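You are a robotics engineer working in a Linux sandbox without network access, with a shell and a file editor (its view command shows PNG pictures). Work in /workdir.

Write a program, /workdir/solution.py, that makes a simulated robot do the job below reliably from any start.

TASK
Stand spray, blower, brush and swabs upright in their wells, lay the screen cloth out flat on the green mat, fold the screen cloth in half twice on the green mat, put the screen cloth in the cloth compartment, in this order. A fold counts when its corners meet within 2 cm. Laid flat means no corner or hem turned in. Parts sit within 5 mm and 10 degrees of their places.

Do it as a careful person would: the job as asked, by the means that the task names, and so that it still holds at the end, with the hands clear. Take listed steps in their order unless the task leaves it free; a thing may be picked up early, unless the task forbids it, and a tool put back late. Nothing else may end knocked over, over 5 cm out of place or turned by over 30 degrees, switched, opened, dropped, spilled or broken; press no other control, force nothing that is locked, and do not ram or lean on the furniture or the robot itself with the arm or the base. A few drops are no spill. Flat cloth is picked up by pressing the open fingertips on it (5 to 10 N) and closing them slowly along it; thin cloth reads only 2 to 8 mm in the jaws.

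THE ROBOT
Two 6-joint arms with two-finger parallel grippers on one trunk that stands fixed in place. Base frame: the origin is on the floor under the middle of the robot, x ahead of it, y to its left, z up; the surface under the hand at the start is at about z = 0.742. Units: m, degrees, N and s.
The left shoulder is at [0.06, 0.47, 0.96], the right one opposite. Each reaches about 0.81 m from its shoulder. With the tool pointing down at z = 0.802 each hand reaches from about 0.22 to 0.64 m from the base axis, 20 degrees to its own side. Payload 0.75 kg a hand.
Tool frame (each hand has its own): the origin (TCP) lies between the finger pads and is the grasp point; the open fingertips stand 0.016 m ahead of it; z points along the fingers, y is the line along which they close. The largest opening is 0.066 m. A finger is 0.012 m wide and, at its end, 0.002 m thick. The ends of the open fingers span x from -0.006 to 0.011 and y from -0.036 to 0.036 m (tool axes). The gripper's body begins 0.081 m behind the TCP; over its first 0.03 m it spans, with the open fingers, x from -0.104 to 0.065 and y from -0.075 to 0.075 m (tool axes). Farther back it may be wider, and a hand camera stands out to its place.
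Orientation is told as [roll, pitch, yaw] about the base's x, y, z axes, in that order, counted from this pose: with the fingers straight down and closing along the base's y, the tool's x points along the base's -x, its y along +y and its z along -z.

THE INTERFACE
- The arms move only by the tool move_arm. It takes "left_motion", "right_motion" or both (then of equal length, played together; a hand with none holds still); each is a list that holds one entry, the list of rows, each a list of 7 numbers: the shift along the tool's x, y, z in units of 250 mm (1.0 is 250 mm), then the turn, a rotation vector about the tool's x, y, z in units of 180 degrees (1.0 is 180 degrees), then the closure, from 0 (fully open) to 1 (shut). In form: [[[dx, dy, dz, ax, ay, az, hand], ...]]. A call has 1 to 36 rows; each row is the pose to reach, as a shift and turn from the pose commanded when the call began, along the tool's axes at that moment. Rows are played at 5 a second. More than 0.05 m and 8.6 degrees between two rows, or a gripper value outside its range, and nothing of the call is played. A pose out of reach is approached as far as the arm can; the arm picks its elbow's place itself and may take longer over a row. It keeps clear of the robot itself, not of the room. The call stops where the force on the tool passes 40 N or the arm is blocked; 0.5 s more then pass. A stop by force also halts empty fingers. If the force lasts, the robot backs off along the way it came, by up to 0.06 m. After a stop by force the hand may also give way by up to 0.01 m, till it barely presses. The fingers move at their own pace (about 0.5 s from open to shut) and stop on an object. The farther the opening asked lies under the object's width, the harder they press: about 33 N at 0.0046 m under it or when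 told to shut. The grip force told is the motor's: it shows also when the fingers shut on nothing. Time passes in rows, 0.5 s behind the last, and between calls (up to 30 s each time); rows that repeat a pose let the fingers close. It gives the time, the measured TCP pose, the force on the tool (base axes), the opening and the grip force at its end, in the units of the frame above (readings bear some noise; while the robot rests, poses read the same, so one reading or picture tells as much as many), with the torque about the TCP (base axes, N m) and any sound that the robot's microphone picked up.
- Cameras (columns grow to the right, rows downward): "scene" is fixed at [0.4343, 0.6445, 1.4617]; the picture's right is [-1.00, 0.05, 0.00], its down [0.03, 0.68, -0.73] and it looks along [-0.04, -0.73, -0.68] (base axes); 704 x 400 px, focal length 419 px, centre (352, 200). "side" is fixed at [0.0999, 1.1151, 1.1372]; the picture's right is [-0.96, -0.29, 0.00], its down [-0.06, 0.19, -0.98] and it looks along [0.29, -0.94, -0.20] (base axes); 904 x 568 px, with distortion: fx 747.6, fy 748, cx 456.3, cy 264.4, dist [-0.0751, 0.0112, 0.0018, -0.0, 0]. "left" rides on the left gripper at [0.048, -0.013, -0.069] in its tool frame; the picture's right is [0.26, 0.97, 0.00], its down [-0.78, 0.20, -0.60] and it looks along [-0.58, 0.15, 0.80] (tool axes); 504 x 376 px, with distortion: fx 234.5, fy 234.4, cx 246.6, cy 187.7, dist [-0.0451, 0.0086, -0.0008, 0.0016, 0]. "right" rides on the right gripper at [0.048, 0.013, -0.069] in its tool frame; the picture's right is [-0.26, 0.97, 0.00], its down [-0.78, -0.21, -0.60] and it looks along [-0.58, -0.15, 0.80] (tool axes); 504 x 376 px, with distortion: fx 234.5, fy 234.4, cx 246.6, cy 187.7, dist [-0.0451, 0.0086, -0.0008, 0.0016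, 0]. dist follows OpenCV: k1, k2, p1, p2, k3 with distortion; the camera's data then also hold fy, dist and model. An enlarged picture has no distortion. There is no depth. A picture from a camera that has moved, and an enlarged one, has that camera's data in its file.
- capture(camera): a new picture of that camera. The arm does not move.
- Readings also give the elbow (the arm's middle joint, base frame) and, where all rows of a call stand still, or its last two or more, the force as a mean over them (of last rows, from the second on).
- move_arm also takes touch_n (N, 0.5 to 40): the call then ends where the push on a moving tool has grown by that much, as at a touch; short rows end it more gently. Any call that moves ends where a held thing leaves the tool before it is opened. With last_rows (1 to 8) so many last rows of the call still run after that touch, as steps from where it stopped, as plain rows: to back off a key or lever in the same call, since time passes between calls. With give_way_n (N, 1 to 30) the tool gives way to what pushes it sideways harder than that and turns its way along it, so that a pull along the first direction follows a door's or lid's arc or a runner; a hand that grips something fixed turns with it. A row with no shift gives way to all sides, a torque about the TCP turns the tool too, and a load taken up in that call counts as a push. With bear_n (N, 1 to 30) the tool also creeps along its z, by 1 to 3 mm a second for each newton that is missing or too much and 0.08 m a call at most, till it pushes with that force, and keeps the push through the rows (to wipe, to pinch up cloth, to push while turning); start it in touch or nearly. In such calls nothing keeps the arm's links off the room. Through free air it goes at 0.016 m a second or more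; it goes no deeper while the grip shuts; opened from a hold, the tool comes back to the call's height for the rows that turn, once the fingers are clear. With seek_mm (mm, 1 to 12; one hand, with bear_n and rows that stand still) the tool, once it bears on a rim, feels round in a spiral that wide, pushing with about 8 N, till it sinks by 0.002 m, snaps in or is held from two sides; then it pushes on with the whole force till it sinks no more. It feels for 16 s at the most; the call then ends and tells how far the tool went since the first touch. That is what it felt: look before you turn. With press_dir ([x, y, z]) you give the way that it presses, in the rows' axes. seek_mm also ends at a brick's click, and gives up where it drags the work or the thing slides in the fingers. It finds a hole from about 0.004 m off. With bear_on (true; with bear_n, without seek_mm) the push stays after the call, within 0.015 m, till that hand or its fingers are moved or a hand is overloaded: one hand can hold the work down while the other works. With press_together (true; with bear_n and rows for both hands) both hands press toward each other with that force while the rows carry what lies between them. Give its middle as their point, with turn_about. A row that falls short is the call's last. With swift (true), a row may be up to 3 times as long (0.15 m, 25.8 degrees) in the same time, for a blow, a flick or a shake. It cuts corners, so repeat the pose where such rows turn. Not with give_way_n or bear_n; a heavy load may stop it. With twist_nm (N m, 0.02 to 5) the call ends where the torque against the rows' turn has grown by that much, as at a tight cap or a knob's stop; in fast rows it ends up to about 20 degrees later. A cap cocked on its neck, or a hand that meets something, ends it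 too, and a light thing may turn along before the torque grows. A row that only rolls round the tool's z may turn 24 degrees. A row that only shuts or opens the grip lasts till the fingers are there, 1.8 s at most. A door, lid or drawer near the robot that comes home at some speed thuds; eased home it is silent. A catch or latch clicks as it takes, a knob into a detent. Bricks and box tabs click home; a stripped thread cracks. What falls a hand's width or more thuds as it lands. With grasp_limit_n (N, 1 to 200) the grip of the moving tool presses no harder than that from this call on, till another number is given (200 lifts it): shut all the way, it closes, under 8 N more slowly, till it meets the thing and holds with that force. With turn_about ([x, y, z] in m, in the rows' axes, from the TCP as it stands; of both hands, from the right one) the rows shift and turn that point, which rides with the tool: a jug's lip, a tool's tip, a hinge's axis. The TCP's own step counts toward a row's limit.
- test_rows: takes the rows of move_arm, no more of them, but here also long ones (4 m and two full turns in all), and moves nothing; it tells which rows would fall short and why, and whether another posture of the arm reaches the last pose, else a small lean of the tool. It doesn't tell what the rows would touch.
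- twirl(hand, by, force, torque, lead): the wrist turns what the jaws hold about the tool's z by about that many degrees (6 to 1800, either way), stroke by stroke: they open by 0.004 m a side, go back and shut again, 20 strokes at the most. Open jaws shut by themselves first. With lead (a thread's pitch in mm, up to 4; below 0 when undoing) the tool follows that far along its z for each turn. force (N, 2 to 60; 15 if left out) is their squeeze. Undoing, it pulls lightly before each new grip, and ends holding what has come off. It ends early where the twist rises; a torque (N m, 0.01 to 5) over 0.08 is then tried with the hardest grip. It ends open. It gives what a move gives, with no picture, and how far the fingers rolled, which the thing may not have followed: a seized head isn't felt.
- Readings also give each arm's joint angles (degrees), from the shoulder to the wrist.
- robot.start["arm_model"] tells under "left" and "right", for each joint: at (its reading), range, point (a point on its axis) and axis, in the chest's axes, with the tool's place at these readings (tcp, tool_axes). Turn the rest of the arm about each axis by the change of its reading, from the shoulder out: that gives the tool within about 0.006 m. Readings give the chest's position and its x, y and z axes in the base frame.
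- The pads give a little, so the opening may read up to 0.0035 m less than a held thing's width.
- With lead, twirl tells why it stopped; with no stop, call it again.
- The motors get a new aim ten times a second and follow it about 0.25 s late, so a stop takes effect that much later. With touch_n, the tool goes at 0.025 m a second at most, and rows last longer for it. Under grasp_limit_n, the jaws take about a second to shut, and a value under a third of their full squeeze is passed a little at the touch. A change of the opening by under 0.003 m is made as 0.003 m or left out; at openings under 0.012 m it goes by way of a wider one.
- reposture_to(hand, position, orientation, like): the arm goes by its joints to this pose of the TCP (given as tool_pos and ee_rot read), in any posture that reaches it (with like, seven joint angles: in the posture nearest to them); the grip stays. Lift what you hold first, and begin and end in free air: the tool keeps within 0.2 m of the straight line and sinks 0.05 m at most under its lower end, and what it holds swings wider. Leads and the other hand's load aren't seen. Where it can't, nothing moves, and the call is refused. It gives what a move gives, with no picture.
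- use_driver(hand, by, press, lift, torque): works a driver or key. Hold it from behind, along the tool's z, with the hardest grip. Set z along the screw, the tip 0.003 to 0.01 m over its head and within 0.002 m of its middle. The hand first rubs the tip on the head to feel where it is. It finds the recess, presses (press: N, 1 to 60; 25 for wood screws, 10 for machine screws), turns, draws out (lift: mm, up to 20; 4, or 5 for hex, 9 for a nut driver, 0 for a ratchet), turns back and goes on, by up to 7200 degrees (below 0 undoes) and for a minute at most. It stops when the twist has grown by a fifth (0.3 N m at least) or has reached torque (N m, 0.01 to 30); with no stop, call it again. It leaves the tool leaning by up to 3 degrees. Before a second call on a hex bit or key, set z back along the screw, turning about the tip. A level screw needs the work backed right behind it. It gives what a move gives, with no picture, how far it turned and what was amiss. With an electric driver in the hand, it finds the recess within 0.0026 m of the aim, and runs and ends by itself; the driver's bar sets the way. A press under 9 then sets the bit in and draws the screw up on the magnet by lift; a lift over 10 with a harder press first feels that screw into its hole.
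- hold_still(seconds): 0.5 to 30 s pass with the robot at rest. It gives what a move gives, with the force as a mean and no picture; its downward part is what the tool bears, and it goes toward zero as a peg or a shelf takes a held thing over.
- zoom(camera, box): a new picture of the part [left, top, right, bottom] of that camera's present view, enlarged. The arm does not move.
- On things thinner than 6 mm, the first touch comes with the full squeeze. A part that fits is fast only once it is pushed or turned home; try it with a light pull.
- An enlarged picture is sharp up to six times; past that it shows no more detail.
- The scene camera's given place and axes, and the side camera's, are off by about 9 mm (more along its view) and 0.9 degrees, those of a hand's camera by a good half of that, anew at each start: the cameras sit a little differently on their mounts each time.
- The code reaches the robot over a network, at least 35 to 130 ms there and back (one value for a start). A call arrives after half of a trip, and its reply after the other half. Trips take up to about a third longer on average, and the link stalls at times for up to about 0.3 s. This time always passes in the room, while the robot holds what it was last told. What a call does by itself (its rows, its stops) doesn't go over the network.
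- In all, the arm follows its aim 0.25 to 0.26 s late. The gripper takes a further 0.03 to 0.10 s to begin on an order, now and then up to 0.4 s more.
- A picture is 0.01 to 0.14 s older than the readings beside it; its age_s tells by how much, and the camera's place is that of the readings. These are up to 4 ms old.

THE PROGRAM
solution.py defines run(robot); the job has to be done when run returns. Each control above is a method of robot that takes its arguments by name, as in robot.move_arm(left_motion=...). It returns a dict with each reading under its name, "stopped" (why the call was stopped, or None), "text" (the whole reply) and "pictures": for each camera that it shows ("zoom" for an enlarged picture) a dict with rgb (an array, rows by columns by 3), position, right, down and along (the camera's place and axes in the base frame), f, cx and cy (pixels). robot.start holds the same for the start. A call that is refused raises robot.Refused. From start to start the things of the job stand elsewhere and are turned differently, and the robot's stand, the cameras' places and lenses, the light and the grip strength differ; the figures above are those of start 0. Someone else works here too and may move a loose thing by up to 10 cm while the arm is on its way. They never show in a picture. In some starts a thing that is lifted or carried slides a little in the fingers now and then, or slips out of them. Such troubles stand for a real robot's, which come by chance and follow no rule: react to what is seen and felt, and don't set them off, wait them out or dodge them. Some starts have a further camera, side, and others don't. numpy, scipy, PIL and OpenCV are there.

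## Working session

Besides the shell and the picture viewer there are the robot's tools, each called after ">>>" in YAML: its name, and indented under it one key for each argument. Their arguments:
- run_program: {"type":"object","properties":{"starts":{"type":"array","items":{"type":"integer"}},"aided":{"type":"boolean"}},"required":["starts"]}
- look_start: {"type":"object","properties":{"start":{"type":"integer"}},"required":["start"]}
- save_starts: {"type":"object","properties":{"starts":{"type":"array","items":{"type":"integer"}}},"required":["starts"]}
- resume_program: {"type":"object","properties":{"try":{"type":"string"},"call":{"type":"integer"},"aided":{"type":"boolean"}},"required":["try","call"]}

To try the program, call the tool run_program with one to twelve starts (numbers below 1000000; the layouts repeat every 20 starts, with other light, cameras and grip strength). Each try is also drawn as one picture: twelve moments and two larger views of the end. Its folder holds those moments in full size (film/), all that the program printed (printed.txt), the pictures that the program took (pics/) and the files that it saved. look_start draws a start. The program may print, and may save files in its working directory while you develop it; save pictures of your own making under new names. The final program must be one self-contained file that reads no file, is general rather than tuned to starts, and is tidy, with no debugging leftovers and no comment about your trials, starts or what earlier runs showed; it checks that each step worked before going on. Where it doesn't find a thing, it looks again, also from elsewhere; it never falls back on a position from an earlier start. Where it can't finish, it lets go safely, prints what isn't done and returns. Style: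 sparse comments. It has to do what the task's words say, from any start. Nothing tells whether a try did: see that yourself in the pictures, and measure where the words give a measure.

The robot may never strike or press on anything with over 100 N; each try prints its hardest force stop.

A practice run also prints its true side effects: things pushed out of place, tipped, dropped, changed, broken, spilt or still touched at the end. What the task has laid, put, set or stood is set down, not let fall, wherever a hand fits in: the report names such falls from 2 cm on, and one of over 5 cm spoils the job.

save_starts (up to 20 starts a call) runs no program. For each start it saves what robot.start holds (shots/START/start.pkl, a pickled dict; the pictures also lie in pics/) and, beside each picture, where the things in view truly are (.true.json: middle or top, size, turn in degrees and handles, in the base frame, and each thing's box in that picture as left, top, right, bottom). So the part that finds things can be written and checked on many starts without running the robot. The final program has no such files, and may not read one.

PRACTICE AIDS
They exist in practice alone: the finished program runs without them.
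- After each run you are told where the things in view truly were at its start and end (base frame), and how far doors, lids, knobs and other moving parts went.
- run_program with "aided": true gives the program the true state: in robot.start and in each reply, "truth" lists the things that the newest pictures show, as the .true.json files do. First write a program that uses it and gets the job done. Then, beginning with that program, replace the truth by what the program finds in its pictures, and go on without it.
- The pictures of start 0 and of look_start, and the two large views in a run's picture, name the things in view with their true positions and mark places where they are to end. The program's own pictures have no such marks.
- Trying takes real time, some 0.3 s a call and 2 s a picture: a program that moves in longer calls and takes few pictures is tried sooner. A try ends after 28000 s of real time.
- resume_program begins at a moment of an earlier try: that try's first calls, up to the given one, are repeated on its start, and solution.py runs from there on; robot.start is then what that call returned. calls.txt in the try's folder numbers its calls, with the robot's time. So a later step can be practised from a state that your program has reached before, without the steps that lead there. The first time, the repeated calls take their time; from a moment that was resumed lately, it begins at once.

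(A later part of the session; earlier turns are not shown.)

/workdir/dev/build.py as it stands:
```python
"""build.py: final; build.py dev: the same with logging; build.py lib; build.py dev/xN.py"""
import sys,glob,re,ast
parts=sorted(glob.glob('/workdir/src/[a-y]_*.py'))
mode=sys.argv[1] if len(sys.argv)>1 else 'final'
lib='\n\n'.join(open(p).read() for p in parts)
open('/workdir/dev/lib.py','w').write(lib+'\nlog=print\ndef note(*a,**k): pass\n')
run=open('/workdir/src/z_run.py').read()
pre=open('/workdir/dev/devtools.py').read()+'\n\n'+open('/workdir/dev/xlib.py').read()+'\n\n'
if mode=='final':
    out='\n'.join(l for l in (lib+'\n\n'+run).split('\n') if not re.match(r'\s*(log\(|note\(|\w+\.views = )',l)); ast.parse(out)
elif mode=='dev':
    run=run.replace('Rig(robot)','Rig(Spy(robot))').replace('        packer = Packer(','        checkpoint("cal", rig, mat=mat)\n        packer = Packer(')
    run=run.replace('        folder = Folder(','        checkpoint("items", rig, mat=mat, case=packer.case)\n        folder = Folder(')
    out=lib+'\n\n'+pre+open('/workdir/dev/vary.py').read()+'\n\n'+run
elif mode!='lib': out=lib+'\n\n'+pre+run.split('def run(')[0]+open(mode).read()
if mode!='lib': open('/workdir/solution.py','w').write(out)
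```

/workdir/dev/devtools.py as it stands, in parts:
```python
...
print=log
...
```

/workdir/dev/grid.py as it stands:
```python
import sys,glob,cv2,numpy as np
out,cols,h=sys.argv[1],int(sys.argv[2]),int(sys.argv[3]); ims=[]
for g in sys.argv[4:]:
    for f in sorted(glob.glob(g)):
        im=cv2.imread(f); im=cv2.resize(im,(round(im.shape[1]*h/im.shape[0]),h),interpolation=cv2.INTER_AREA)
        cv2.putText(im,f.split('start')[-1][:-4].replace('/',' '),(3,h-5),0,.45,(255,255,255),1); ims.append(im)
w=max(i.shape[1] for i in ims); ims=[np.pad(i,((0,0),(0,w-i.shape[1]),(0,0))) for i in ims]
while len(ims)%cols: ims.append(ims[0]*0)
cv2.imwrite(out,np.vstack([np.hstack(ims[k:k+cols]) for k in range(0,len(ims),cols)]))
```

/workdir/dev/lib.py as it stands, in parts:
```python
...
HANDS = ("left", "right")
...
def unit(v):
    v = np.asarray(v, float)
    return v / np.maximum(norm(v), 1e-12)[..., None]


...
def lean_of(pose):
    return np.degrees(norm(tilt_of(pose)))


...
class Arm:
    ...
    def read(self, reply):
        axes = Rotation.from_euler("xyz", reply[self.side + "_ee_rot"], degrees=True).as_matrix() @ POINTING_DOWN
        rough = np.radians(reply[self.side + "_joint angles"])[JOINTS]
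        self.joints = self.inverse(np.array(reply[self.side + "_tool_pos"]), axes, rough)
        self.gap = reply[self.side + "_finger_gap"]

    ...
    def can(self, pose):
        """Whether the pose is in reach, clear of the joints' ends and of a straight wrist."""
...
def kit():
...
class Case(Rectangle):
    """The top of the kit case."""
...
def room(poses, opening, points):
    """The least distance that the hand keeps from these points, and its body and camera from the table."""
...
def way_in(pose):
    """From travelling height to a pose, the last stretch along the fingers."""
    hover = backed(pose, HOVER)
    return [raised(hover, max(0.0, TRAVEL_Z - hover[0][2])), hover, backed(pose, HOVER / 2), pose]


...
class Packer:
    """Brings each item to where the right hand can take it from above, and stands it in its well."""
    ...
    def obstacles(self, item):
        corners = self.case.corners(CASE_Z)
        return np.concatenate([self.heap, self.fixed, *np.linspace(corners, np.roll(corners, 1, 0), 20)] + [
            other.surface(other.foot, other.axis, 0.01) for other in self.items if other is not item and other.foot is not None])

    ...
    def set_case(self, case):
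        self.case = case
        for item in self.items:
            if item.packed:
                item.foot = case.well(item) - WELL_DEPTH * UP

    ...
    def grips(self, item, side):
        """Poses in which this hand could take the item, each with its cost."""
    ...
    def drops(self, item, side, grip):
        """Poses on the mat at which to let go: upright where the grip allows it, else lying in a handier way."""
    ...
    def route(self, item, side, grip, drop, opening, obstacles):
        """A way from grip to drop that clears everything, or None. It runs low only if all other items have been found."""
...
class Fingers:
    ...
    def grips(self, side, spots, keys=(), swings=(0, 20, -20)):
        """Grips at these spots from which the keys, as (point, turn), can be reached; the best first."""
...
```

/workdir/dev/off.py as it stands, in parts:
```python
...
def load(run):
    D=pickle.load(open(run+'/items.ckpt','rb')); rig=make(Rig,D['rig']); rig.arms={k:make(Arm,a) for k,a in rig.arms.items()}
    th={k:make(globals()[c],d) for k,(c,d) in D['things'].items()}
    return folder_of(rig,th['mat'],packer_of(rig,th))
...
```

View /workdir/tmp/g1.png

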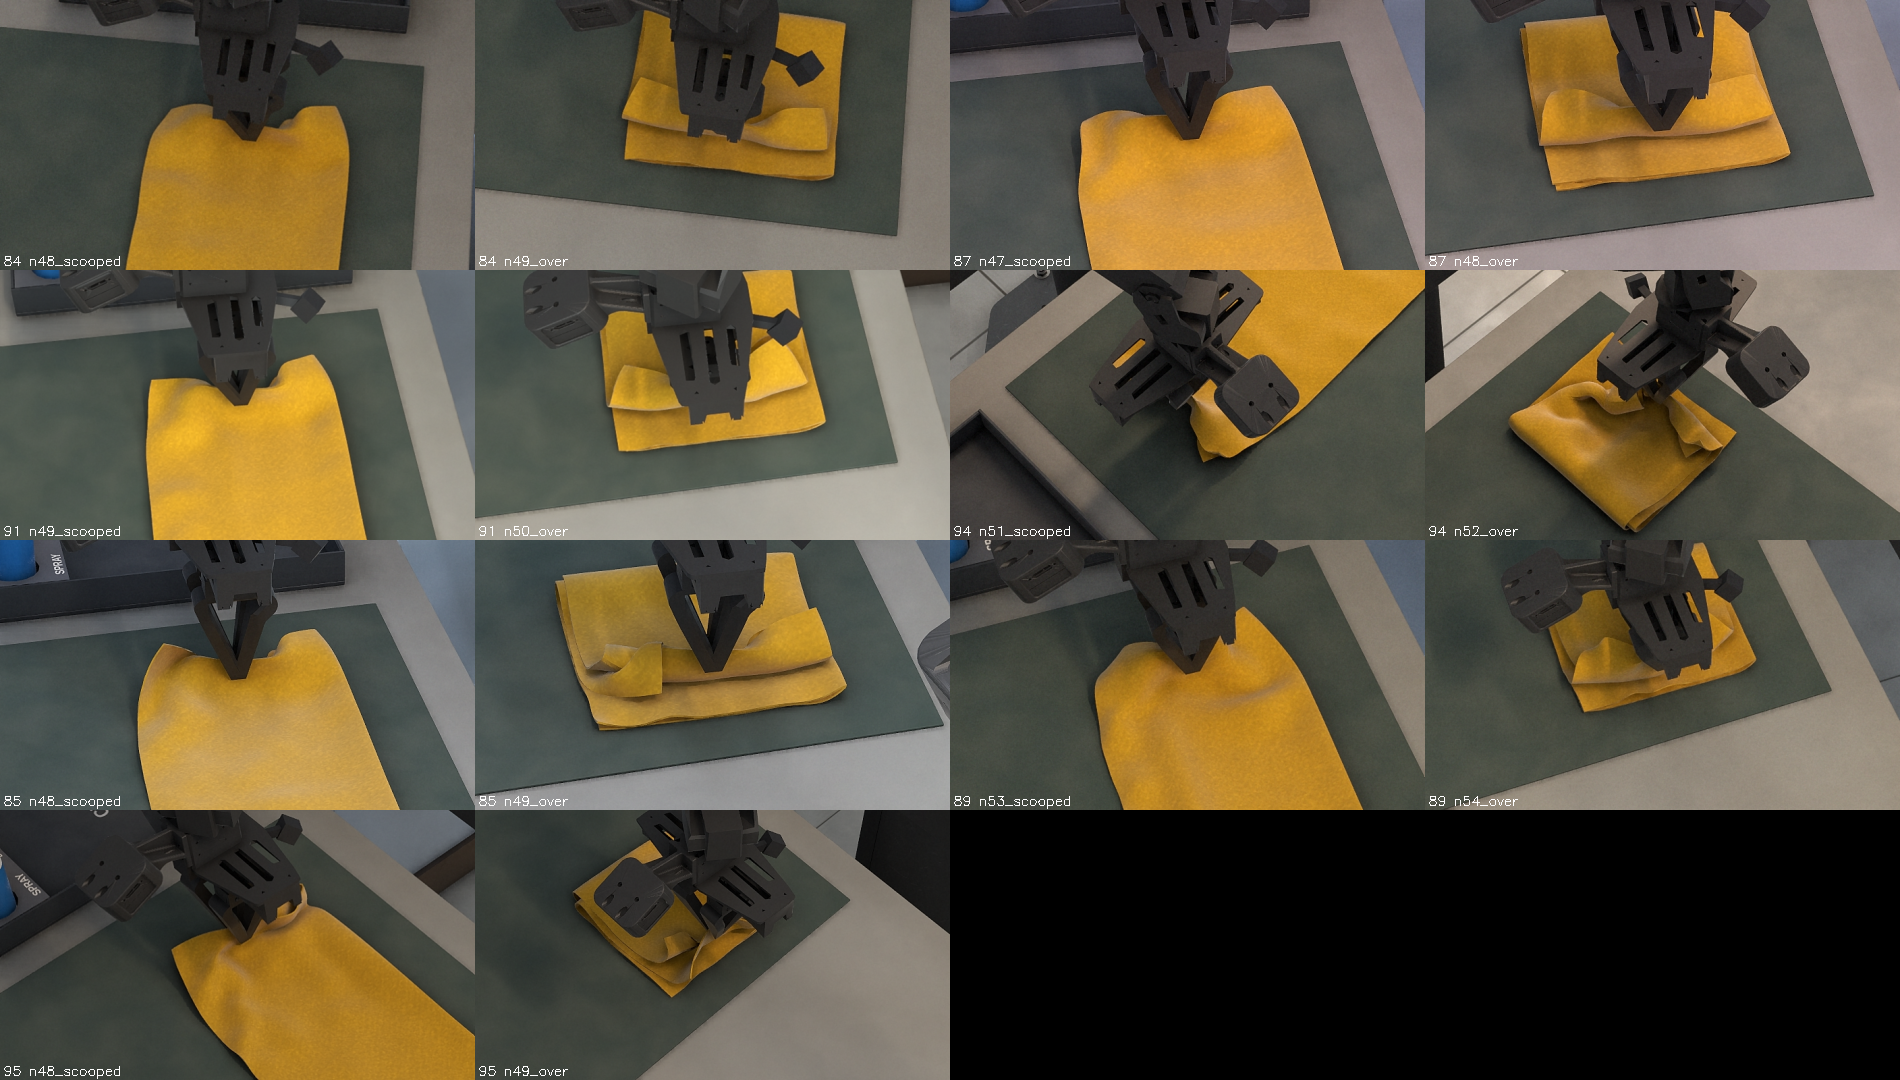

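```bash
cd /workdir; for r in 045 052 053 054 055 056 079 080 081; do for d in runs/${r}_*; do echo "$d: $(grep -hE 'scoop\(' $d/solution.py | grep -v 'def ' | tr -s ' ' | cut -c1-130 | tail -2 | tr '\n' '|') $(grep -hE '^(scooped|variant)' $d/log.txt | tr '\n' ' ' | cut -c1-200)"; done; done; echo; sed -E 's/np.float64\(([^)]*)\)/\1/g' runs/082_start93/log.txt | sed -n '/n10_/,$p' | cut -c1-250 | head -70
```

```text
runs/045_start32:  yaw = self.fingers.scoop(packet, start, way, keys(0.04))| touch(rig,side,pose,opening,force); scoop(rig,side,way,opening/2,force); return a.yaw(pose)| 
runs/052_start32:  touch(rig,side,pose,opening,force); scoop(rig,side,way,opening/2,force); return a.yaw(pose)| yaw = F.scoop(strip, start, way, [(at(mid, .86), 0), (at(end, .77), 0)], op)| 
runs/053_start32:  touch(rig,side,pose,opening,force); scoop(rig,side,way,opening/2,force); return a.yaw(pose)| yaw = F.scoop(strip, start, way, [(at(mid, .86), 0), (at(end, .77), 0)], op)| 
runs/054_start32:  touch(rig,side,pose,opening,force); scoop(rig,side,way,opening/2,force); return a.yaw(pose)| yaw = F.scoop(strip, start, way, [(at(mid, .86), 0), (at(end, .77), 0)], op)| 
runs/055_start32:  touch(rig,side,pose,opening,force); scoop(rig,side,way,opening/2,force); return a.yaw(pose)| yaw = F.scoop(strip, start, way, [(at(mid, .86), 0), (at(end, .77), 0)], op)| 
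runs/056_start32:  touch(rig,side,pose,opening,force); scoop(rig,side,way,opening/2,force); return a.yaw(pose)| yaw = F.scoop(strip, start, way, [(at(mid, .86), 0), (at(end, .77), 0)], op)| 
runs/079_start72:  
runs/080_start72:  scooped tip [371, -197, 743] rel [[47, -44, 1], [57, -18, 31], [138, 227, 2], [133, 231, 1]] max 288 288 top 31 0.0078 
runs/081_start72:  fingers.scoop(strip, start + HALO * way, way, *END_SCOOP)| fingers.scoop(packet, start + HALO * way, way, *FOLD_SCOOP)| scooped 0.0069 0.02649267958357281 scooped 0.0078 0.026136104050293645 

n10_hover blower c 96 t 174.6 w 311 foot [571.9 265.3 737.4] axis [0. 0.] r 1.03  true [0.569, 0.264, 0.802] 0 gap [0.0659, 0.0458]
gripped blower left 0.0447 21.8 (array([0.021, 0.   , 0.046]), array([-0.438, -0.003, -0.899]))
   [99] move_arm stopped: stopped in row 6 (left hand): the held thing left the tool; the commanded pose is now the measured one
LOST blower ['    self.check_grip(item, side)', '    ~~~~~~~~~~~~~~~^^^^^^^^^^^^', '  File "solution.py", line 1496, in check_grip', '    raise Lost']
find blower [(0.55, array([0.602, 0.331, 0.74 ]), array([0., 0., 1.])), (0.53, array([0.607, 0.352, 0.74 ]), array([0., 0., 1.])), (0.97, array([0.591, 0.304, 0.763]), array([ 0.416,  0.909, -0.013])), (0.98, array([0.591, 0.304, 0.763]), array([ 0.4
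find brush [(0.86, array([0.54 , 0.126, 0.74 ]), array([0., 0., 1.])), (0.86, array([0.54 , 0.127, 0.74 ]), array([0., 0., 1.]))]
find swabs [(0.81, array([0.359, 0.33 , 0.738]), array([0., 0., 1.])), (0.81, array([0.358, 0.331, 0.739]), array([0., 0., 1.]))]
LOST blower ['    self.step(item)', '    ~~~~~~~~~^^^^^^', '  File "solution.py", line 1631, in step', '    raise Lost']
find blower [(0.55, array([0.603, 0.33 , 0.741]), array([0., 0., 1.])), (0.55, array([0.608, 0.343, 0.739]), array([0., 0., 1.])), (0.98, array([0.591, 0.304, 0.762]), array([ 0.408,  0.913, -0.003])), (0.98, array([0.591, 0.304, 0.762]), array([0.40
find brush [(0.89, array([0.539, 0.129, 0.741]), array([0., 0., 1.])), (0.89, array([0.54 , 0.129, 0.741]), array([0., 0., 1.]))]
find swabs [(0.81, array([0.359, 0.326, 0.733]), array([0., 0., 1.])), (0.81, array([0.358, 0.331, 0.739]), array([0., 0., 1.]))]
LOST blower ['    self.step(item)', '    ~~~~~~~~~^^^^^^', '  File "solution.py", line 1631, in step', '    raise Lost']
find blower [(0.55, array([0.605, 0.336, 0.74 ]), array([0., 0., 1.])), (0.54, array([0.608, 0.344, 0.741]), array([0., 0., 1.])), (0.98, array([0.591, 0.303, 0.762]), array([ 0.41 ,  0.912, -0.006])), (0.97, array([0.591, 0.303, 0.762]), array([ 0.4
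find brush [(0.89, array([0.54 , 0.128, 0.741]), array([0., 0., 1.])), (0.89, array([0.539, 0.129, 0.742]), array([0., 0., 1.]))]
find swabs [(0.81, array([0.359, 0.326, 0.733]), array([0., 0., 1.])), (0.81, array([0.359, 0.331, 0.738]), array([0., 0., 1.]))]
LOST blower ['    self.step(item)', '    ~~~~~~~~~^^^^^^', '  File "solution.py", line 1631, in step', '    raise Lost']
find blower [(0.55, array([0.606, 0.34 , 0.743]), array([0., 0., 1.])), (0.55, array([0.606, 0.342, 0.741]), array([0., 0., 1.])), (0.98, array([0.591, 0.304, 0.763]), array([ 0.411,  0.912, -0.007])), (0.98, array([0.591, 0.304, 0.763]), array([ 0.4
find brush [(0.88, array([0.54 , 0.129, 0.741]), array([0., 0., 1.])), (0.88, array([0.54 , 0.129, 0.742]), array([0., 0., 1.]))]
find swabs [(0.81, array([0.359, 0.33 , 0.737]), array([0., 0., 1.])), (0.81, array([0.359, 0.331, 0.739]), array([0., 0., 1.]))]
LOST blower ['    self.step(item)', '    ~~~~~~~~~^^^^^^', '  File "solution.py", line 1631, in step', '    raise Lost']
find blower [(0.54, array([0.605, 0.333, 0.74 ]), array([0., 0., 1.])), (0.54, array([0.607, 0.344, 0.741]), array([0., 0., 1.])), (0.97, array([0.591, 0.304, 0.762]), array([ 0.409,  0.913, -0.005])), (0.97, array([0.591, 0.303, 0.762]), array([ 0.4
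find brush [(0.88, array([0.54 , 0.128, 0.74 ]), array([0., 0., 1.])), (0.88, array([0.54 , 0.128, 0.741]), array([0., 0., 1.]))]
find swabs [(0.81, array([0.359, 0.327, 0.734]), array([0., 0., 1.])), (0.81, array([0.358, 0.331, 0.739]), array([0., 0., 1.]))]
LOST blower ['    self.step(item)', '    ~~~~~~~~~^^^^^^', '  File "solution.py", line 1631, in step', '    raise Lost']
find blower [(0.55, array([0.604, 0.331, 0.74 ]), array([0., 0., 1.])), (0.54, array([0.609, 0.346, 0.741]), array([0., 0., 1.])), (0.97, array([0.591, 0.304, 0.762]), array([0.408, 0.913, 0.002])), (0.97, array([0.591, 0.303, 0.762]), array([0.408, 
find brush [(0.88, array([0.539, 0.129, 0.742]), array([0., 0., 1.])), (0.88, array([0.539, 0.129, 0.742]), array([0., 0., 1.]))]
find swabs [(0.81, array([0.359, 0.329, 0.737]), array([0., 0., 1.])), (0.81, array([0.359, 0.331, 0.739]), array([0., 0., 1.]))]
LOST blower ['    self.step(item)', '    ~~~~~~~~~^^^^^^', '  File "solution.py", line 1631, in step', '    raise Lost']
find blower [(0.55, array([0.607, 0.34 , 0.742]), array([0., 0., 1.])), (0.53, array([0.609, 0.352, 0.74 ]), array([0., 0., 1.])), (0.97, array([0.591, 0.304, 0.762]), array([ 0.409,  0.912, -0.003])), (0.97, array([0.591, 0.304, 0.762]), array([ 0.4
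find brush [(0.88, array([0.539, 0.129, 0.742]), array([0., 0., 1.])), (0.88, array([0.539, 0.13 , 0.743]), array([0., 0., 1.]))]
find swabs [(0.81, array([0.359, 0.325, 0.732]), array([0., 0., 1.])), (0.81, array([0.359, 0.331, 0.738]), array([0., 0., 1.]))]
LOST blower ['    self.step(item)', '    ~~~~~~~~~^^^^^^', '  File "solution.py", line 1631, in step', '    raise Lost']
find blower [(0.55, array([0.607, 0.34 , 0.739]), array([0., 0., 1.])), (0.53, array([0.61 , 0.353, 0.739]), array([0., 0., 1.])), (0.97, array([0.591, 0.304, 0.763]), array([ 0.412,  0.911, -0.009])), (0.97, array([0.59 , 0.304, 0.763]), array([ 0.4
find brush [(0.88, array([0.54 , 0.129, 0.74 ]), array([0., 0., 1.])), (0.88, array([0.539, 0.13 , 0.743]), array([0., 0., 1.]))]
find swabs [(0.81, array([0.359, 0.33 , 0.738]), array([0., 0., 1.])), (0.81, array([0.358, 0.331, 0.739]), array([0., 0., 1.]))]
LOST blower ['    self.step(item)', '    ~~~~~~~~~^^^^^^', '  File "solution.py", line 1631, in step', '    raise Lost']
find blower [(0.55, array([0.603, 0.334, 0.742]), array([0., 0., 1.])), (0.54, array([0.607, 0.344, 0.741]), array([0., 0., 1.])), (0.97, array([0.59 , 0.304, 0.763]), array([ 0.412,  0.911, -0.007])), (0.97, array([0.59 , 0.304, 0.763]), array([ 0.4
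find brush [(0.87, array([0.539, 0.13 , 0.74 ]), array([0., 0., 1.])), (0.87, array([0.54 , 0.13 , 0.742]), array([0., 0., 1.]))]
find swabs [(0.81, array([0.359, 0.328, 0.736]), array([0., 0., 1.])), (0.81, array([0.358, 0.331, 0.738]), array([0., 0., 1.]))]
LOST blower ['    self.step(item)', '    ~~~~~~~~~^^^^^^', '  File "solution.py", line 1631, in step', '    raise Lost']
find blower [(0.53, array([0.601, 0.332, 0.739]), array([0., 0., 1.])), (0.53, array([0.609, 0.353, 0.74 ]), array([0., 0., 1.])), (0.97, array([0.591, 0.304, 0.763]), array([ 0.41 ,  0.912, -0.006])), (0.97, array([0.591, 0.304, 0.763]), array([ 0.4
find brush [(0.89, array([0.54 , 0.129, 0.74 ]), array([0., 0., 1.])), (0.89, array([0.539, 0.13 , 0.742]), array([0., 0., 1.]))]
find swabs [(0.81, array([0.359, 0.328, 0.735]), array([0., 0., 1.])), (0.81, array([0.359, 0.331, 0.739]), array([0., 0., 1.]))]
LOST blower ['    self.step(item)', '    ~~~~~~~~~^^^^^^', '  File "solution.py", line 1631, in step', '    raise Lost']
find blower [(0.55, array([0.603, 0.33 , 0.74 ]), array([0., 0., 1.])), (0.54, array([0.607, 0.344, 0.741]), array([0., 0., 1.])), (0.97, array([0.591, 0.304, 0.763]), array([ 0.412,  0.911, -0.006])), (0.97, array([0.591, 0.304, 0.763]), array([ 0.4
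find brush [(0.88, array([0.54 , 0.129, 0.741]), array([0., 0., 1.])), (0.89, array([0.539, 0.13 , 0.742]), array([0., 0., 1.]))]
find swabs [(0.81, array([0.359, 0.327, 0.734]), array([0., 0., 1.])), (0.81, array([0.359, 0.331, 0.738]), array([0., 0., 1.]))]
LOST blower ['    self.step(item)', '    ~~~~~~~~~^^^^^^', '  File "solution.py", line 1631, in step', '    raise Lost']
Traceback (most recent call last):
  File "solution.py", line 2405, in run
    packer.pack(item)
    ~~~~~~~~~~~^^^^^^
  File "solution.py", line 1652, in pack
    raise GiveUp(f"the {item.name} could not be stood in its well")
<run_path>.GiveUp: the blower could not be stood in its well

Stopped: the blower could not be stood in its well. Not done: stand the blower in its well, stand the brush in its well, stand the swabs in its well, lay the cloth out flat, fold it once, fold it a second time, put it in its compartment.
```

```bash
cd /workdir; cat src/f_wells.py
```

```text
# ---------------------------------------------------------------- putting the items into their wells

TRAVEL_Z = 0.92
HOVER = 0.09
GRIP_FORCE = 20
TABLE_END = -0.505
WELL_DEPTH = CASE_Z - FLOOR_Z
# How far aside each try at a well aims; every third also feels round for it.
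TRIES = [(0, 0), (0, 0), (0, 0), (0, 0.002), (0, -0.002), (0, 0), (0.002, 0), (-0.002, 0), (0, 0)]
LOOKOUTS = [(0.56, 0.24), (0.42, 0.28), (0.46, -0.08), (0.44, -0.42), (0.66, 0.05), (0.66, -0.3)]


def hand_boxes(opening):
    """Low and high corners, in tool axes, of boxes around the body, the camera and the fingers."""
    boxes = [((-0.104, -0.075, -0.3), (0.065, 0.075, -0.081)), ((0.028, -0.04, -0.09), (0.07, 0.04, -0.05))]
    for back in np.arange(0.006, 0.1, 0.012):
        half = opening / 2 + 0.003 + 0.42 * back
        boxes.append(((-0.006 - 0.1 * back, -half, TIP - back - 0.006), (0.009 + 0.1 * back, half, TIP - back + 0.006)))
    return np.moveaxis(np.array(boxes), 1, 0)


def room(poses, opening, points):
    """The least distance that the hand keeps from these points, and its body and camera from the table."""
    low, high = hand_boxes(opening)
    least = 0.05
    for position, axes in poses:
        local = ((points[norm(points - position) < 0.24] - position) @ axes)[:, None]
        lowest = position[2] + np.minimum(low[:2] * axes[2], high[:2] * axes[2]).sum(1).min()
        least = min(least, lowest - MAT_Z, np.maximum(low - local, local - high).max(2).min(initial=1))
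    return least


def backed(pose, distance):
    return pose[0] - distance * pose[1][:, 2], pose[1]


def way_in(pose):
    """From travelling height to a pose, the last stretch along the fingers."""
    hover = backed(pose, HOVER)
    return [raised(hover, max(0.0, TRAVEL_Z - hover[0][2])), hover, backed(pose, HOVER / 2), pose]


def heap_in(views):
    """Points that are yellow in every view that shows them."""
    points = np.moveaxis(np.mgrid[0.22:0.7:0.012, -0.3:0.5:0.012, 0.75:0.83:0.012], 0, -1).reshape(-1, 3)
    shown = np.array([view.shows(points) for view in views])
    yellow = np.array([sample(yellowness(view), view.project(points), 0) > 0.5 for view in views])
    return points[(yellow | ~shown).all(0) & (yellow & shown).any(0)] - 0.012 * UP


def fixtures(mat):
    """Points on the robot's platform, and on the wall, the tester box and its leaning sign around the mat."""
    platform = np.mgrid[0.17:0.17:1j, -0.56:0.56:0.02, 0.775:0.835:4j].reshape(3, -1).T
    wall = np.mgrid[-0.36:0.44:0.02, TABLE_END:TABLE_END:1j, 0.75:1.2:0.02].reshape(3, -1).T
    tester = np.mgrid[0.127:0.235:12j, 0.545:0.8:30j, 0.77:0.81:5j].reshape(3, -1).T
    sign = np.linspace((0.235, 0, 0.77), (0.395, 0, 1.0), 20)[:, None] + np.outer(np.arange(0.44, 0.8, 0.015), (0, 1, 0))
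    return np.r_[platform, np.r_[wall, tester, sign.reshape(-1, 3)] + at(mat.centre, 0)]


class Packer:
    """Brings each item to where the right hand can take it from above, and stands it in its well."""

    def __init__(self, rig, mat, items):
        self.rig, self.mat, self.items = rig, mat, items
        self.case, self.heap, self.fixed = None, np.zeros((0, 3)), fixtures(mat)
        self.held, self.refuge, self.tried = None, None, []

    def loose(self):
        return [item for item in self.items if not item.packed]

    def obstacles(self, item):
        corners = self.case.corners(CASE_Z)
        return np.concatenate([self.heap, self.fixed, *np.linspace(corners, np.roll(corners, 1, 0), 20)] + [
            other.surface(other.foot, other.axis, 0.01) for other in self.items if other is not item and other.foot is not None])

    def go_look(self, side, spot, distance):
        rig, other = self.rig, HANDS[side == "left"]
        spot = spot[0], max(spot[1], self.mat.centre[1] + TABLE_END + 0.12)
        rig.lift(*HANDS, height=TRAVEL_Z)
        rig.move(speed=0.22, closures={side: 0.0} if self.held is None else None,
                 **{side: rig.vantage(side, at(spot, TABLE_Z), distance), other: rig.parked(other)})
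        return rig.look(side)

    def find_case(self):
        """Finds the case by its empty wells or, once they are filled, by the items. Gives the view."""
        loose, packed = self.loose(), [item for item in self.items if item.packed]
        for aside in ((0, 0), (0.08, 0.06), (-0.02, -0.1)):
            if len(loose) > 1:
                spot = self.mat.point([0.0, -0.335]) if self.case is None else self.case.point([0.04, 0])
                view = self.go_look("right", spot + aside, 0.3)
                case, rating = Case.rough(view, loose, packed).fit(view, loose, (0.005, 0.005, 0.002, 1.5), packed, outline=True)
            else:
                view = self.go_look("right", self.case.point([-0.025, 0.015]) + aside, 0.35)
                case, rating = Case.rough(view, loose, packed).fit_items(view, packed)
            log("case", case.centre, case.yaw, case.z, rating)
            if rating > LIKELY:
                self.set_case(case)
                return view
        raise GiveUp("the kit case was not found")

    def set_case(self, case):
        self.case = case
        for item in self.items:
            if item.packed:
                item.foot = case.well(item) - WELL_DEPTH * UP

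    def knows_others(self, item):
        return all(other.sure for other in self.loose() if other is not item)

    def survey(self, item):
        """Finds this item, and on the way the other loose ones and the heap of cloth."""
        spots = LOOKOUTS if item.foot is None else [item.foot[:2]] + LOOKOUTS
        views, best = [], (0.0,)
        for spot in spots:
            views.append(self.go_look("left" if spot[1] > 0 else "right", spot, 0.42))
            pair = [views[-1], self.rig.look("scene")]
            if len(views) == 1 and (spot[1] > 0 or not len(self.heap)):
                self.heap = heap_in(pair)
            for other in self.loose():
                if other is item or other.foot is None or spot[1] > 0:
                    found = other.find(pair)
                    if other is item:
                        best = max(best, found, key=lambda place: place[0])
                    elif found[0] > (LIKELY if other.foot is None else SURE):
                        other.foot, other.axis, other.sure = *found[1:], found[0] > SURE
            if best[0] > SURE and (len(views) > 1 or self.knows_others(item)):
                break
        if best[0] < LIKELY:
            raise GiveUp(f"the {item.name} was not found")
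        item.foot, item.axis = best[1:]

    def grips(self, item, side):
        """Poses in which this hand could take the item, each with its cost."""
        arm, centre = self.rig.arms[side], item.foot + item.grip * item.axis
        out = arm.outward(centre)
        if item.axis[2] > 0.7:
            return [((centre, facing(out + swing, lean)), abs(swing) / 60 + abs(lean - 25) / 25)
                    for swing in range(-90, 91, 15) for lean in (0, 15, 20, 26, 33, 40, 48, 56, 64)]
        grips = []
        for lean, spin in itertools.product((32, 26, 20, 10, 0, -10, -20, -30), (180, 0)):
            axes = facing(bearing(-item.axis), lean, spin)
            short = max(0.0, TIP + (0.002 + 0.006 * abs(axes[2, 0]) - item.radius) / -axes[2, 2])
            grips.append((backed((centre, axes), short), abs(lean - 32) / 20 if lean >= 20 and spin else 4 + abs(lean) / 20))
        return grips

    def drops(self, item, side, grip):
        """Poses on the mat at which to let go: upright where the grip allows it, else lying in a handier way."""
        arm, right = self.rig.arms[side], self.rig.arms["right"]
        foot, axis = (item.foot - grip[0]) @ grip[1], item.axis @ grip[1]
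        upright = axis[2] < -0.3 and axis[0] < 0.1
        for local in itertools.product((-0.04, -0.08, -0.12, 0.0), (0.06, 0.02, 0.1, -0.04) if upright else (0.06, 0.11, 0.16)):
            spot = self.mat.point(local)
            out = arm.outward(spot)
            if upright:
                if all(right.can(pose) for pose in way_in((at(spot, MAT_Z + item.grip), facing(90)))):
                    for swing in (0, 25, -25):
                        axes = facing(out + swing, np.degrees(np.arctan2(-axis[0], -axis[2])))
                        yield at(spot, MAT_Z) - axes @ foot, axes
            else:
                for heading in (-30, -70, 10, 150, 110):
                    yield at(spot, grip[0][2] + MAT_Z - TABLE_Z), yawed(heading - bearing(-item.axis)) @ grip[1]

    def route(self, item, side, grip, drop, opening, obstacles):
        """A way from grip to drop that clears everything, or None. It runs low only if all other items have been found."""
        arm, body = self.rig.arms[side], (item.surface(item.foot, item.axis, 0.012) - grip[0]) @ grip[1]
        if not all(arm.can(pose) for pose in way_in(drop)) or room(way_in(drop), opening, obstacles) < 0.02:
            return None
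        for height in sorted((0.015, 0.04, 0.07, 0.1, 0.145), reverse=not self.knows_others(item)):
            route = [raised(grip, height), raised(drop, height)]
            poses = route[:1] + arm.line(*route, 14)
            points = np.array([position + body @ axes.T for position, axes in poses])
            near = obstacles[obstacles[:, 2] > points[..., 2].min() - 0.015]
            if (points[..., 2].min() > MAT_Z + 0.008 and all(arm.can(pose) for pose in poses)
                    and room(poses[1:], item.width, obstacles) > 0.012
                    and (not len(near) or cKDTree(near).query(points[1:].reshape(-1, 3))[0].min() > 0.016)):
                return route + [raised(drop, 0.012)]
        return None

    def plan(self, item):
        """The clearest way to bring the item onto the mat: its room, side, opening, grip and route; or None."""
        obstacles, choices = self.obstacles(item), []
        for side in HANDS:
            for grip, cost in self.grips(item, side):
                if all(self.rig.arms[side].can(pose) for pose in way_in(grip)):
                    cost += sum(norm(point - grip[0]) < 0.012 and norm(turn_between(axes, grip[1])) < 0.4 for point, axes in self.tried)
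                    for play in (0.02, 0.012):
                        opening = min(JAW, 2 * item.radius + play)
                        clear = room(way_in(grip), opening, obstacles)
                        choices.append((cost + 2 * (play < 0.02) + 400 * max(0.0, 0.016 - clear), clear, side, opening, grip))
        for _, clear, side, opening, grip in sorted(choices, key=lambda choice: choice[0])[:60]:
            for drop in self.drops(item, side, grip):
                route = self.route(item, side, grip, drop, opening, obstacles)
                if route:
                    return clear, side, opening, grip, route
        return None

    def take(self, item, side, grip, opening):
        """Looks at the item once more from close by and grips it. Gives how far it was from where it was thought."""
        rig, arm, other = self.rig, self.rig.arms[side], HANDS[side == "left"]
        rig.lift(*HANDS, height=TRAVEL_Z)
        if norm(rig.arms[other].goal[0] - grip[0]) < 0.35:
            rig.park(other)
        if rig.move(speed=0.22, closures={side: 0.0}, **{side: way_in(grip)[:2]}):
            raise Lost
        view = rig.look(side)
        rating, foot, axis = item.on_table(item.foot, item.axis, [view], 0.006)
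        note("hover", rig, item=item, place=(foot, axis), view=view, rating=rating)
        if rating < LIKELY + (0.05 if norm(foot - item.foot) > 0.004 else -0.05) or norm(foot - item.foot) > 0.02:
            raise Lost
        turn = yawed(bearing(axis) - bearing(item.axis)) if axis[2] < 0.7 else np.eye(3)
        grip, shift = (foot + turn @ (grip[0] - item.foot), turn @ grip[1]), foot - item.foot
        item.foot, item.axis = foot, axis
        if rig.move(speed=0.07, closures={side: 1 - opening / JAW}, **{side: [backed(grip, HOVER - 0.01), grip]}):
            self.fixed = np.r_[self.fixed, tip_of(arm.pose) + np.outer((-0.5, 0.5), opening * grip[1][:, 1])]
            rig.move(**{side: backed(arm.goal, 0.04)})
            raise Lost
        rig.settle(side)
        rig.jaws({side: 0.0}, grasp_limit_n=GRIP_FORCE)
        position, axes = arm.pose
        self.held, self.refuge = ((foot - position) @ axes, axis @ axes), grip
        log("gripped", item.name, side, arm.gap, rig.reply[side + "_finger_force"], self.held)
        self.check_grip(item, side)
        return shift

    def check_grip(self, item, side):
        """Keeps track of where the held item is, and of whether it still is held."""
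        position, axes = self.rig.arms[side].pose
        item.foot, item.axis = position + axes @ self.held[0], axes @ self.held[1]
        if not 0.4 * item.width < self.rig.arms[side].gap < 2 * item.radius + 0.004:
            raise Lost

    def carry(self, item, side, route, speed=0.14):
        stopped = self.rig.move(speed=speed, **{side: route})
        self.check_grip(item, side)
        if stopped:
            raise Lost

    def see_in_hand(self, item, side):
        view = self.rig.look(side)
        position, axes = view.tool
        self.check_grip(item, side)
        freedom = np.r_[shifts([item.axis, np.cross(item.axis, axes[:, 1]), axes[:, 1]], (0.005, 0.0025, 0.001)),
                        turns([axes[:, 1], np.cross(item.axis, axes[:, 1])], (3, 0.7))]
        for width in (1, 3):
            rating, foot, axis = item.fit(item.foot, item.axis, [view], freedom * width, 0.06)
            note("held", self.rig, item=item, place=(foot, axis), view=view, rating=rating)
            if rating > LIKELY + 0.05:
                item.foot, item.axis, self.held = foot, axis, ((foot - position) @ axes, axis @ axes)
                return view
        raise Lost

    def standing(self, foot, axes):
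        """The pose, turned about like this, at which the held item stands upright on this spot."""
        axes = upright_to(axes @ self.held[1]).T @ axes
        return foot - axes @ self.held[0], axes

    def let_go(self, item, side, play=0.016):
        rig, arm = self.rig, self.rig.arms[side]
        rig.jaws({side: min(JAW, 2 * item.radius + play)}, rows=4, grasp_limit_n=200)
        self.held = None
        rig.move(speed=0.12, **{side: way_in(arm.goal)[1::-1]})

    def set_down(self, item):
        """Puts the item back, if a hand still holds it, and opens that hand."""
        for side, arm in self.rig.arms.items():
            if arm.closure > 0.9:
                if arm.gap > 0.008:
                    height = max(arm.goal[0][2], self.refuge[0][2] + 0.05)
                    self.rig.move(speed=0.1, **{side: [(at(pose[0], height), pose[1]) for pose in (arm.goal, self.refuge)]
                                                + [raised(self.refuge, 0.025)]})
                    self.rig.press(side, 3, rows=15)
                self.let_go(item, side)

    def bring(self, item, side, opening, grip, route):
        rig = self.rig
        self.tried.append(grip)
        shift = self.take(item, side, grip, opening)
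        self.carry(item, side, [(route[0][0] + shift, route[0][1])] + route[1:])
        drop = self.refuge = raised(route[-1], -0.012)
        self.see_in_hand(item, side)
        if item.axis[2] > 0.7:
            drop = self.standing(at(item.foot, MAT_Z), drop[1])
        self.carry(item, side, [raised(drop, 0.012), raised(drop, 0.004)], 0.06)
        rig.settle(side)
        rig.press(side, 3, rows=6)
        self.check_grip(item, side)
        note("stood", rig, item=item)
        self.let_go(item, side)

    def aim(self, item):
        """With the item in hand beside its well, gives where the well is."""
        others = [other for other in self.items if other.packed] + [item]
        for _ in range(3):
            axes = facing(90 + self.case.yaw)
            beside = at(self.case.point(item.well + [-0.045, 0.012]), self.case.z + 0.016)
            self.carry(item, "right", self.standing(beside, axes))
            view = self.see_in_hand(item, "right")
            case, rating = self.case.fit(view, self.loose(), (0.003, 0.003, 0.001, 0.5), others)
            close, match = case.fit(view, [item], (0.001, 0.001, 0.0001, 0.01), others)
            note("well", self.rig, item=item, case=close, view=view, rating=(rating, match))
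            if min(rating, match) > LIKELY and item.foot[2] > case.z + 0.004:
                self.set_case(case)
                return close.well(item)
            if min(rating, match) <= LIKELY:
                self.find_case()
                self.cross_case(item)
        raise Lost

    def cross_case(self, item):
        over = at(self.case.point([0.0, item.well[1] + 0.012]), self.case.z + 0.018)
        self.carry(item, "right", [self.standing(at(item.foot, max(item.foot[2], over[2])), self.rig.arms["right"].goal[1]),
                                   self.standing(over, facing(90 + self.case.yaw))])

    def push_in(self, item, well, **options):
        """Presses the item down and gives how deep it then is in the well."""
        self.rig.press("right", 4, rows=8, **options)
        self.check_grip(item, "right")
        note("in", self.rig, item=item, well=well)
        return well[2] - item.foot[2]

    def insert(self, item):
        rig, arm = self.rig, self.rig.arms["right"]
        self.carry(item, "right", raised(arm.goal, 0.02), 0.08)
        self.see_in_hand(item, "right")
        self.cross_case(item)
        for attempt, aside in enumerate(TRIES):
            well, axes = self.aim(item) + at(aside, 0), facing(90 + self.case.yaw)
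            self.carry(item, "right", self.standing(well + 0.017 * UP, axes), 0.08)
            rig.home_in("right", [self.standing(well + height * UP, axes) for height in (0.013, 0.01, 0.007, 0.004, -0.005)])
            depth = self.push_in(item, well)
            if depth < 0.004 and attempt % 3 == 2:
                depth = self.push_in(item, well, seek_mm=4)
            if 0.004 < depth < WELL_DEPTH - 0.005:
                depth = self.push_in(item, well)
            if depth > 0.008:
                return self.let_go(item, "right", 0.012)
            self.carry(item, "right", raised(arm.goal, depth + 0.016), 0.06)
        raise Lost

    def seated(self, item, view):
        """Whether the item is seen to stand in its well."""
        home = self.case.well(item) - WELL_DEPTH * UP
        rating, item.foot, item.axis = item.fit(home, UP, [view], np.r_[shifts(np.eye(3), (0.0015, 0.0015, 0.005)),
                                                                      turns(np.eye(3)[:2], (2, 2))], 0.06)
        note("seated", self.rig, item=item, place=(item.foot, item.axis), view=view, rating=rating, well=home)
        return rating > LIKELY - 0.1 and self.in_well(item)

    def in_well(self, item):
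        return abs(item.foot + WELL_DEPTH * UP - self.case.well(item)).max() < 0.008 and item.axis[2] > np.cos(np.radians(8))

    def step(self, item):
        """One move that brings the item nearer to its well."""
        grip = (item.foot + item.grip * item.axis, facing(90 + self.case.yaw))
        opening = min(JAW, 2 * item.radius + 0.016)
        if (item.axis[2] > 0.96 and all(self.rig.arms["right"].can(pose) for pose in way_in(grip))
                and room(way_in(grip), opening, self.obstacles(item)) > 0.004):
            self.take(item, "right", grip, opening)
            self.insert(item)
            item.packed = self.seated(item, self.rig.look("right"))
            if not item.packed:
                raise Lost
            return
        plan = self.plan(item)
        if plan is None:
            raise Lost
        log("plan", item.name, plan[:3], plan[3][0], lean_of(plan[3]), [p[0] for p in plan[4]])
        self.bring(item, *plan[1:])

    def pack(self, item):
        known = False
        for _ in range(12):
            if not known:
                self.survey(item)
                if self.in_well(item):
                    item.packed = True
                    return
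            try:
                self.step(item)
                known = True
            except Lost:
                log("LOST", item.name, traceback.format_exc().split("\n")[-6:-2])
                known = False
                self.set_down(item)
            if item.packed:
                return
        raise GiveUp(f"the {item.name} could not be stood in its well")

    def confirm(self, view):
        """Stands those items in their wells again that are no longer seen there."""
        for item in self.items:
            item.packed = self.seated(item, view)
        for item in self.loose():
            self.pack(item)
```

```bash
cd /workdir; python3 dev/build.py lib; grep -E "^case|^plan" runs/082_start93/log.txt | cut -c1-200; sed -n '/^def kit/,/^class Case/p' src/d_items.py | head -40; grep -n "class Case" -A22 src/d_items.py; grep -n "class Item" -A22 src/d_items.py; cat dev/t28.py | head -20; ls runs/082_start93/pics | tail -5
```

```text
case [ 0.425 -0.455] 0.6701576840399912 0.7653722454046045 0.6938194
plan spray (np.float64(0.015165215479550617), 'left', np.float64(0.054000000000000006)) [0.576 0.37  0.806] 25.999999999999996 [array([0.576, 0.37 , 0.951]), array([ 0.422, -0.059,  0.953]), array([ 0
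plan blower (0.05, 'left', 0.066) [0.57  0.266 0.788] 25.999999999999993 [array([0.57 , 0.266, 0.933]), array([ 0.382, -0.099,  0.937]), array([ 0.382, -0.099,  0.804])]
def kit():
    return [
        Item("spray", [(0, 15.5), (1.5, 17), (20, 17), (70, 17), (77, 17), (86, 9.4), (98, 9.4), (98.1, 8), (117, 8),
                       (118, 7)], (1, 2, 3, 4, 8), (2,), (-0.66, 0.42), 0.066, (0.1013, 0.0748, 0.0178)),
        Item("blower", [(0, 14), (6, 19.5), (20, 23), (50, 23), (68, 18), (78, 9), (82, 8), (82.1, 6.6), (125, 2)],
             (1, 2, 3, 4, 7, 8), range(7), (1.1, -0.1), 0.050, (0.1013, 0.0179, 0.0238)),
        Item("brush", [(0, 9.5), (1, 10.5), (66, 10.5), (66.1, 9.7), (78, 9.7), (80, 8.2), (98, 11.4), (108, 9.2), (111, 3)],
             (1, 3, 4, 5, 7), (1,), (-0.24, 0.54), 0.056, (0.1013, -0.0342, 0.0113)),
        Item("swabs", [(0, 12), (1, 13), (29, 13.1), (54, 13.1), (73, 13), (73.5, 14), (85, 14), (88, 11)],
             (1, 2, 3, 5, 6), (1, 3), (-0.52, -0.46), 0.058, (0.1013, -0.0783, 0.0138)),
    ]


class Case(Rectangle):
212:class Case(Rectangle):
213-    """The top of the kit case."""
214-
215-    def __init__(self, centre, yaw, z=CASE_Z):
216-        super().__init__(centre, yaw, CASE_SIZE)
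217-        self.z = z
218-
219-    @classmethod
220-    def rough(cls, view, loose, packed):
221-        """The place that best suits its outline, the loose items' wells and the packed items' colours."""
222-        grid = Raster((0.15, -0.85), (0.8, -0.1), 0.0025)
223-        light = gaussian_filter(grid.warp(view, view.colours()[0], CASE_Z), 1.3)
224-        slope = np.dstack(np.gradient(light)) * view.shows(np.dstack([grid.xy, np.full(grid.shape, CASE_Z)]))[..., None]
225-        slope = np.float32(slope / np.maximum(norm(slope), 0.06)[..., None])
226-        spots = [gaussian_filter(grid.warp(view, item.mask(view), FLOOR_Z + 0.04), 2) * grid.warp(view, item.mask(view), FLOOR_Z + 0.06)
227-                 for item in packed]
228-        found = []
229-        for yaw in range(-44, 45, 2):
230-            case, template = cls((0, 0), yaw), np.zeros((141, 141, 2))
231-            local, ways = case.rims(loose, True)
232-            np.add.at(template, tuple(np.round(case.point(local[:, :2]) / grid.step + 70).astype(int).T), ways[:, :2] @ case.axes)
233-            score = sum(cv2.filter2D(slope[..., k], -1, template[..., k], borderType=cv2.BORDER_CONSTANT) for k in (0, 1))
234-            for item, spot in zip(packed, spots):
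71:class Item:
72-    """A turned part. Its outline gives height and radius in mm; the marked rings of it show as edges."""
73-
74-    def __init__(self, name, outline, marked, coloured, colour, grip, well):
75-        self.name, self.marked, self.coloured, self.colour = name, marked, coloured, np.array(colour)
76-        self.heights, self.radii = np.array(outline, float).T / 1000
77-        self.height, self.radius, self.grip = self.heights[-1], self.radii.max(), grip
78-        self.width = 2 * self.radius_at(grip - 0.008)
79-        self.well, self.well_radius = np.array(well[:2]), well[2]
80-        self.middle = (self.heights[min(coloured)] + self.heights[max(coloured) + 1]) / 2
81-        self.foot, self.axis, self.sure, self.packed = None, UP, False, False
82-
83-    def radius_at(self, heights):
84-        return np.interp(heights, self.heights, self.radii, left=-1, right=-1)
85-
86-    def surface(self, foot, axis, step=0.007):
87-        heights, angles = np.meshgrid(np.arange(0.001, self.height, step), np.arange(0, 2 * np.pi, step / self.radius))
88-        return foot + cylindrical(self.radius_at(heights), angles, heights).reshape(-1, 3) @ upright_to(axis).T
89-
90-    def hides(self, local, eye):
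91-        """Whether the item is in the way between the eye and these points, both in its own frame."""
92-        path = local[:, None] + unit(eye - local)[:, None] * np.linspace(0.001, 0.16, 60)[:, None]
93-        return (norm(path[..., :2]) < self.radius_at(path[..., 2]) - 0.0004).any(1)
"""offline: what lay_by_hem would choose on stored looks (shifted to the new centre line)"""
exec(open('/workdir/dev/off.py').read())
import re
class Done(Exception): pass
out=[]
for f in sys.argv[1:]:
    run=f.rsplit('/',1)[0]; D=load(run); s,t=sheet_of(f); dy=-D.mat.centre[1]-.022
    g=Raster(s.grid.low+[.035,dy],s.grid.low+[.035,dy]+np.array(s.grid.shape)*s.grid.step-1e-6,s.grid.step); s=Sheet(g,s.mask,s.z)
    D.trail=np.array([-1.,0]); L=[]
    log=lambda *a:L.append(a)
    def pinch(sheet,grips,*a,**k): raise Done(grips)
    D.fingers.pinch=pinch; t0=time.time()
    for a in D.rig.arms.values(): a.goal=D.rig.parked(a.side)
    c=np.array(t['own_corners'])[:,:2]+[.035,dy]
    try: D.lay_by_hem(s,.42); r='none'
    except Done as e:
        b=min([l for l in L if l[0]=='  plan'],key=lambda l:l[1])
        r=(b[1],[(h[0],h[2]) for h in b[3]],b[5],b[6],[(int(norm(c-tip_of(g.pose)[:2]).argmin()),round(norm(c-tip_of(g.pose)[:2]).min()*1000),round(lean_of(g.pose))) for g in e.args[0].values()])
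    print(f[-20:-9],t['lies_open'],r,round(time.time()-t0,1))
155_scene.png
157_left.json
157_left.png
158_scene.json
158_scene.png
```

```bash
cd /workdir; cat dev/off.py | head -20; cat > dev/t29.py <<'E'
"""offline: where on the table can a lying item be planned for"""
exec(open('/workdir/dev/off.py').read())
D=load('runs/082_start93'); rig=D.rig
items=kit(); P=Packer(rig,D.mat,items); P.set_case(Case(np.array([.425,-.455]),.67))
sp,bl,br,sw=items
sp.packed=True; P.set_case(P.case)
br.foot,br.sure=np.array([.54,.128,.74]),True; sw.foot,sw.sure=np.array([.358,.331,.74]),True
bl.foot,bl.axis=np.array([.591,.304,.763]),unit(np.array([.41,.912,0]))
obs=P.obstacles(bl)
for side in HANDS:
    for grip,cost in P.grips(bl,side):
        arm=rig.arms[side]; can=[arm.can(p) for p in way_in(grip)]
        if any(can): print(side,round(cost,1),grip[0],round(lean_of(grip)),can,[round(room([p],.066,obs),3) for p in way_in(grip)],[bool(P.route(bl,side,grip,d,.066,obs)) for d in P.drops(bl,side,grip)].count(True))
E
python3 dev/t29.py; python3 dev/grid.py tmp/g1.png 2 376 runs/082_start93/pics/157_left.png runs/082_start93/pics/158_scene.png
```

```text
"""offline helpers: a Folder with no robot, from a run's checkpoint and stored looks"""
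import sys,pickle,time,glob
sys.path.insert(0,'/workdir/dev')
src=open('/workdir/dev/lib.py').read()+'\n'+open('/workdir/dev/xlib.py').read()
exec(src); np.set_printoptions(linewidth=200, suppress=True, precision=3)
def make(cls,d):
    o=object.__new__(cls); o.__dict__.update(d); return o
def load(run):
    D=pickle.load(open(run+'/items.ckpt','rb')); rig=make(Rig,D['rig']); rig.arms={k:make(Arm,a) for k,a in rig.arms.items()}
    th={k:make(globals()[c],d) for k,(c,d) in D['things'].items()}
    return folder_of(rig,th['mat'],packer_of(rig,th))
def sheet_of(f):
    vs,t=pickle.load(open(f,'rb')); vs=[make(View,v) for v in vs]; s=sheet_in(vs,CLOTH_Z); s.views=vs; return s,tTraceback (most recent call last):
  File "/workdir/dev/t29.py", line 3, in <module>
    D=load('runs/082_start93'); rig=D.rig
  File "<string>", line 9, in load
FileNotFoundError: [Errno 2] No such file or directory: 'runs/082_start93/items.ckpt'
```

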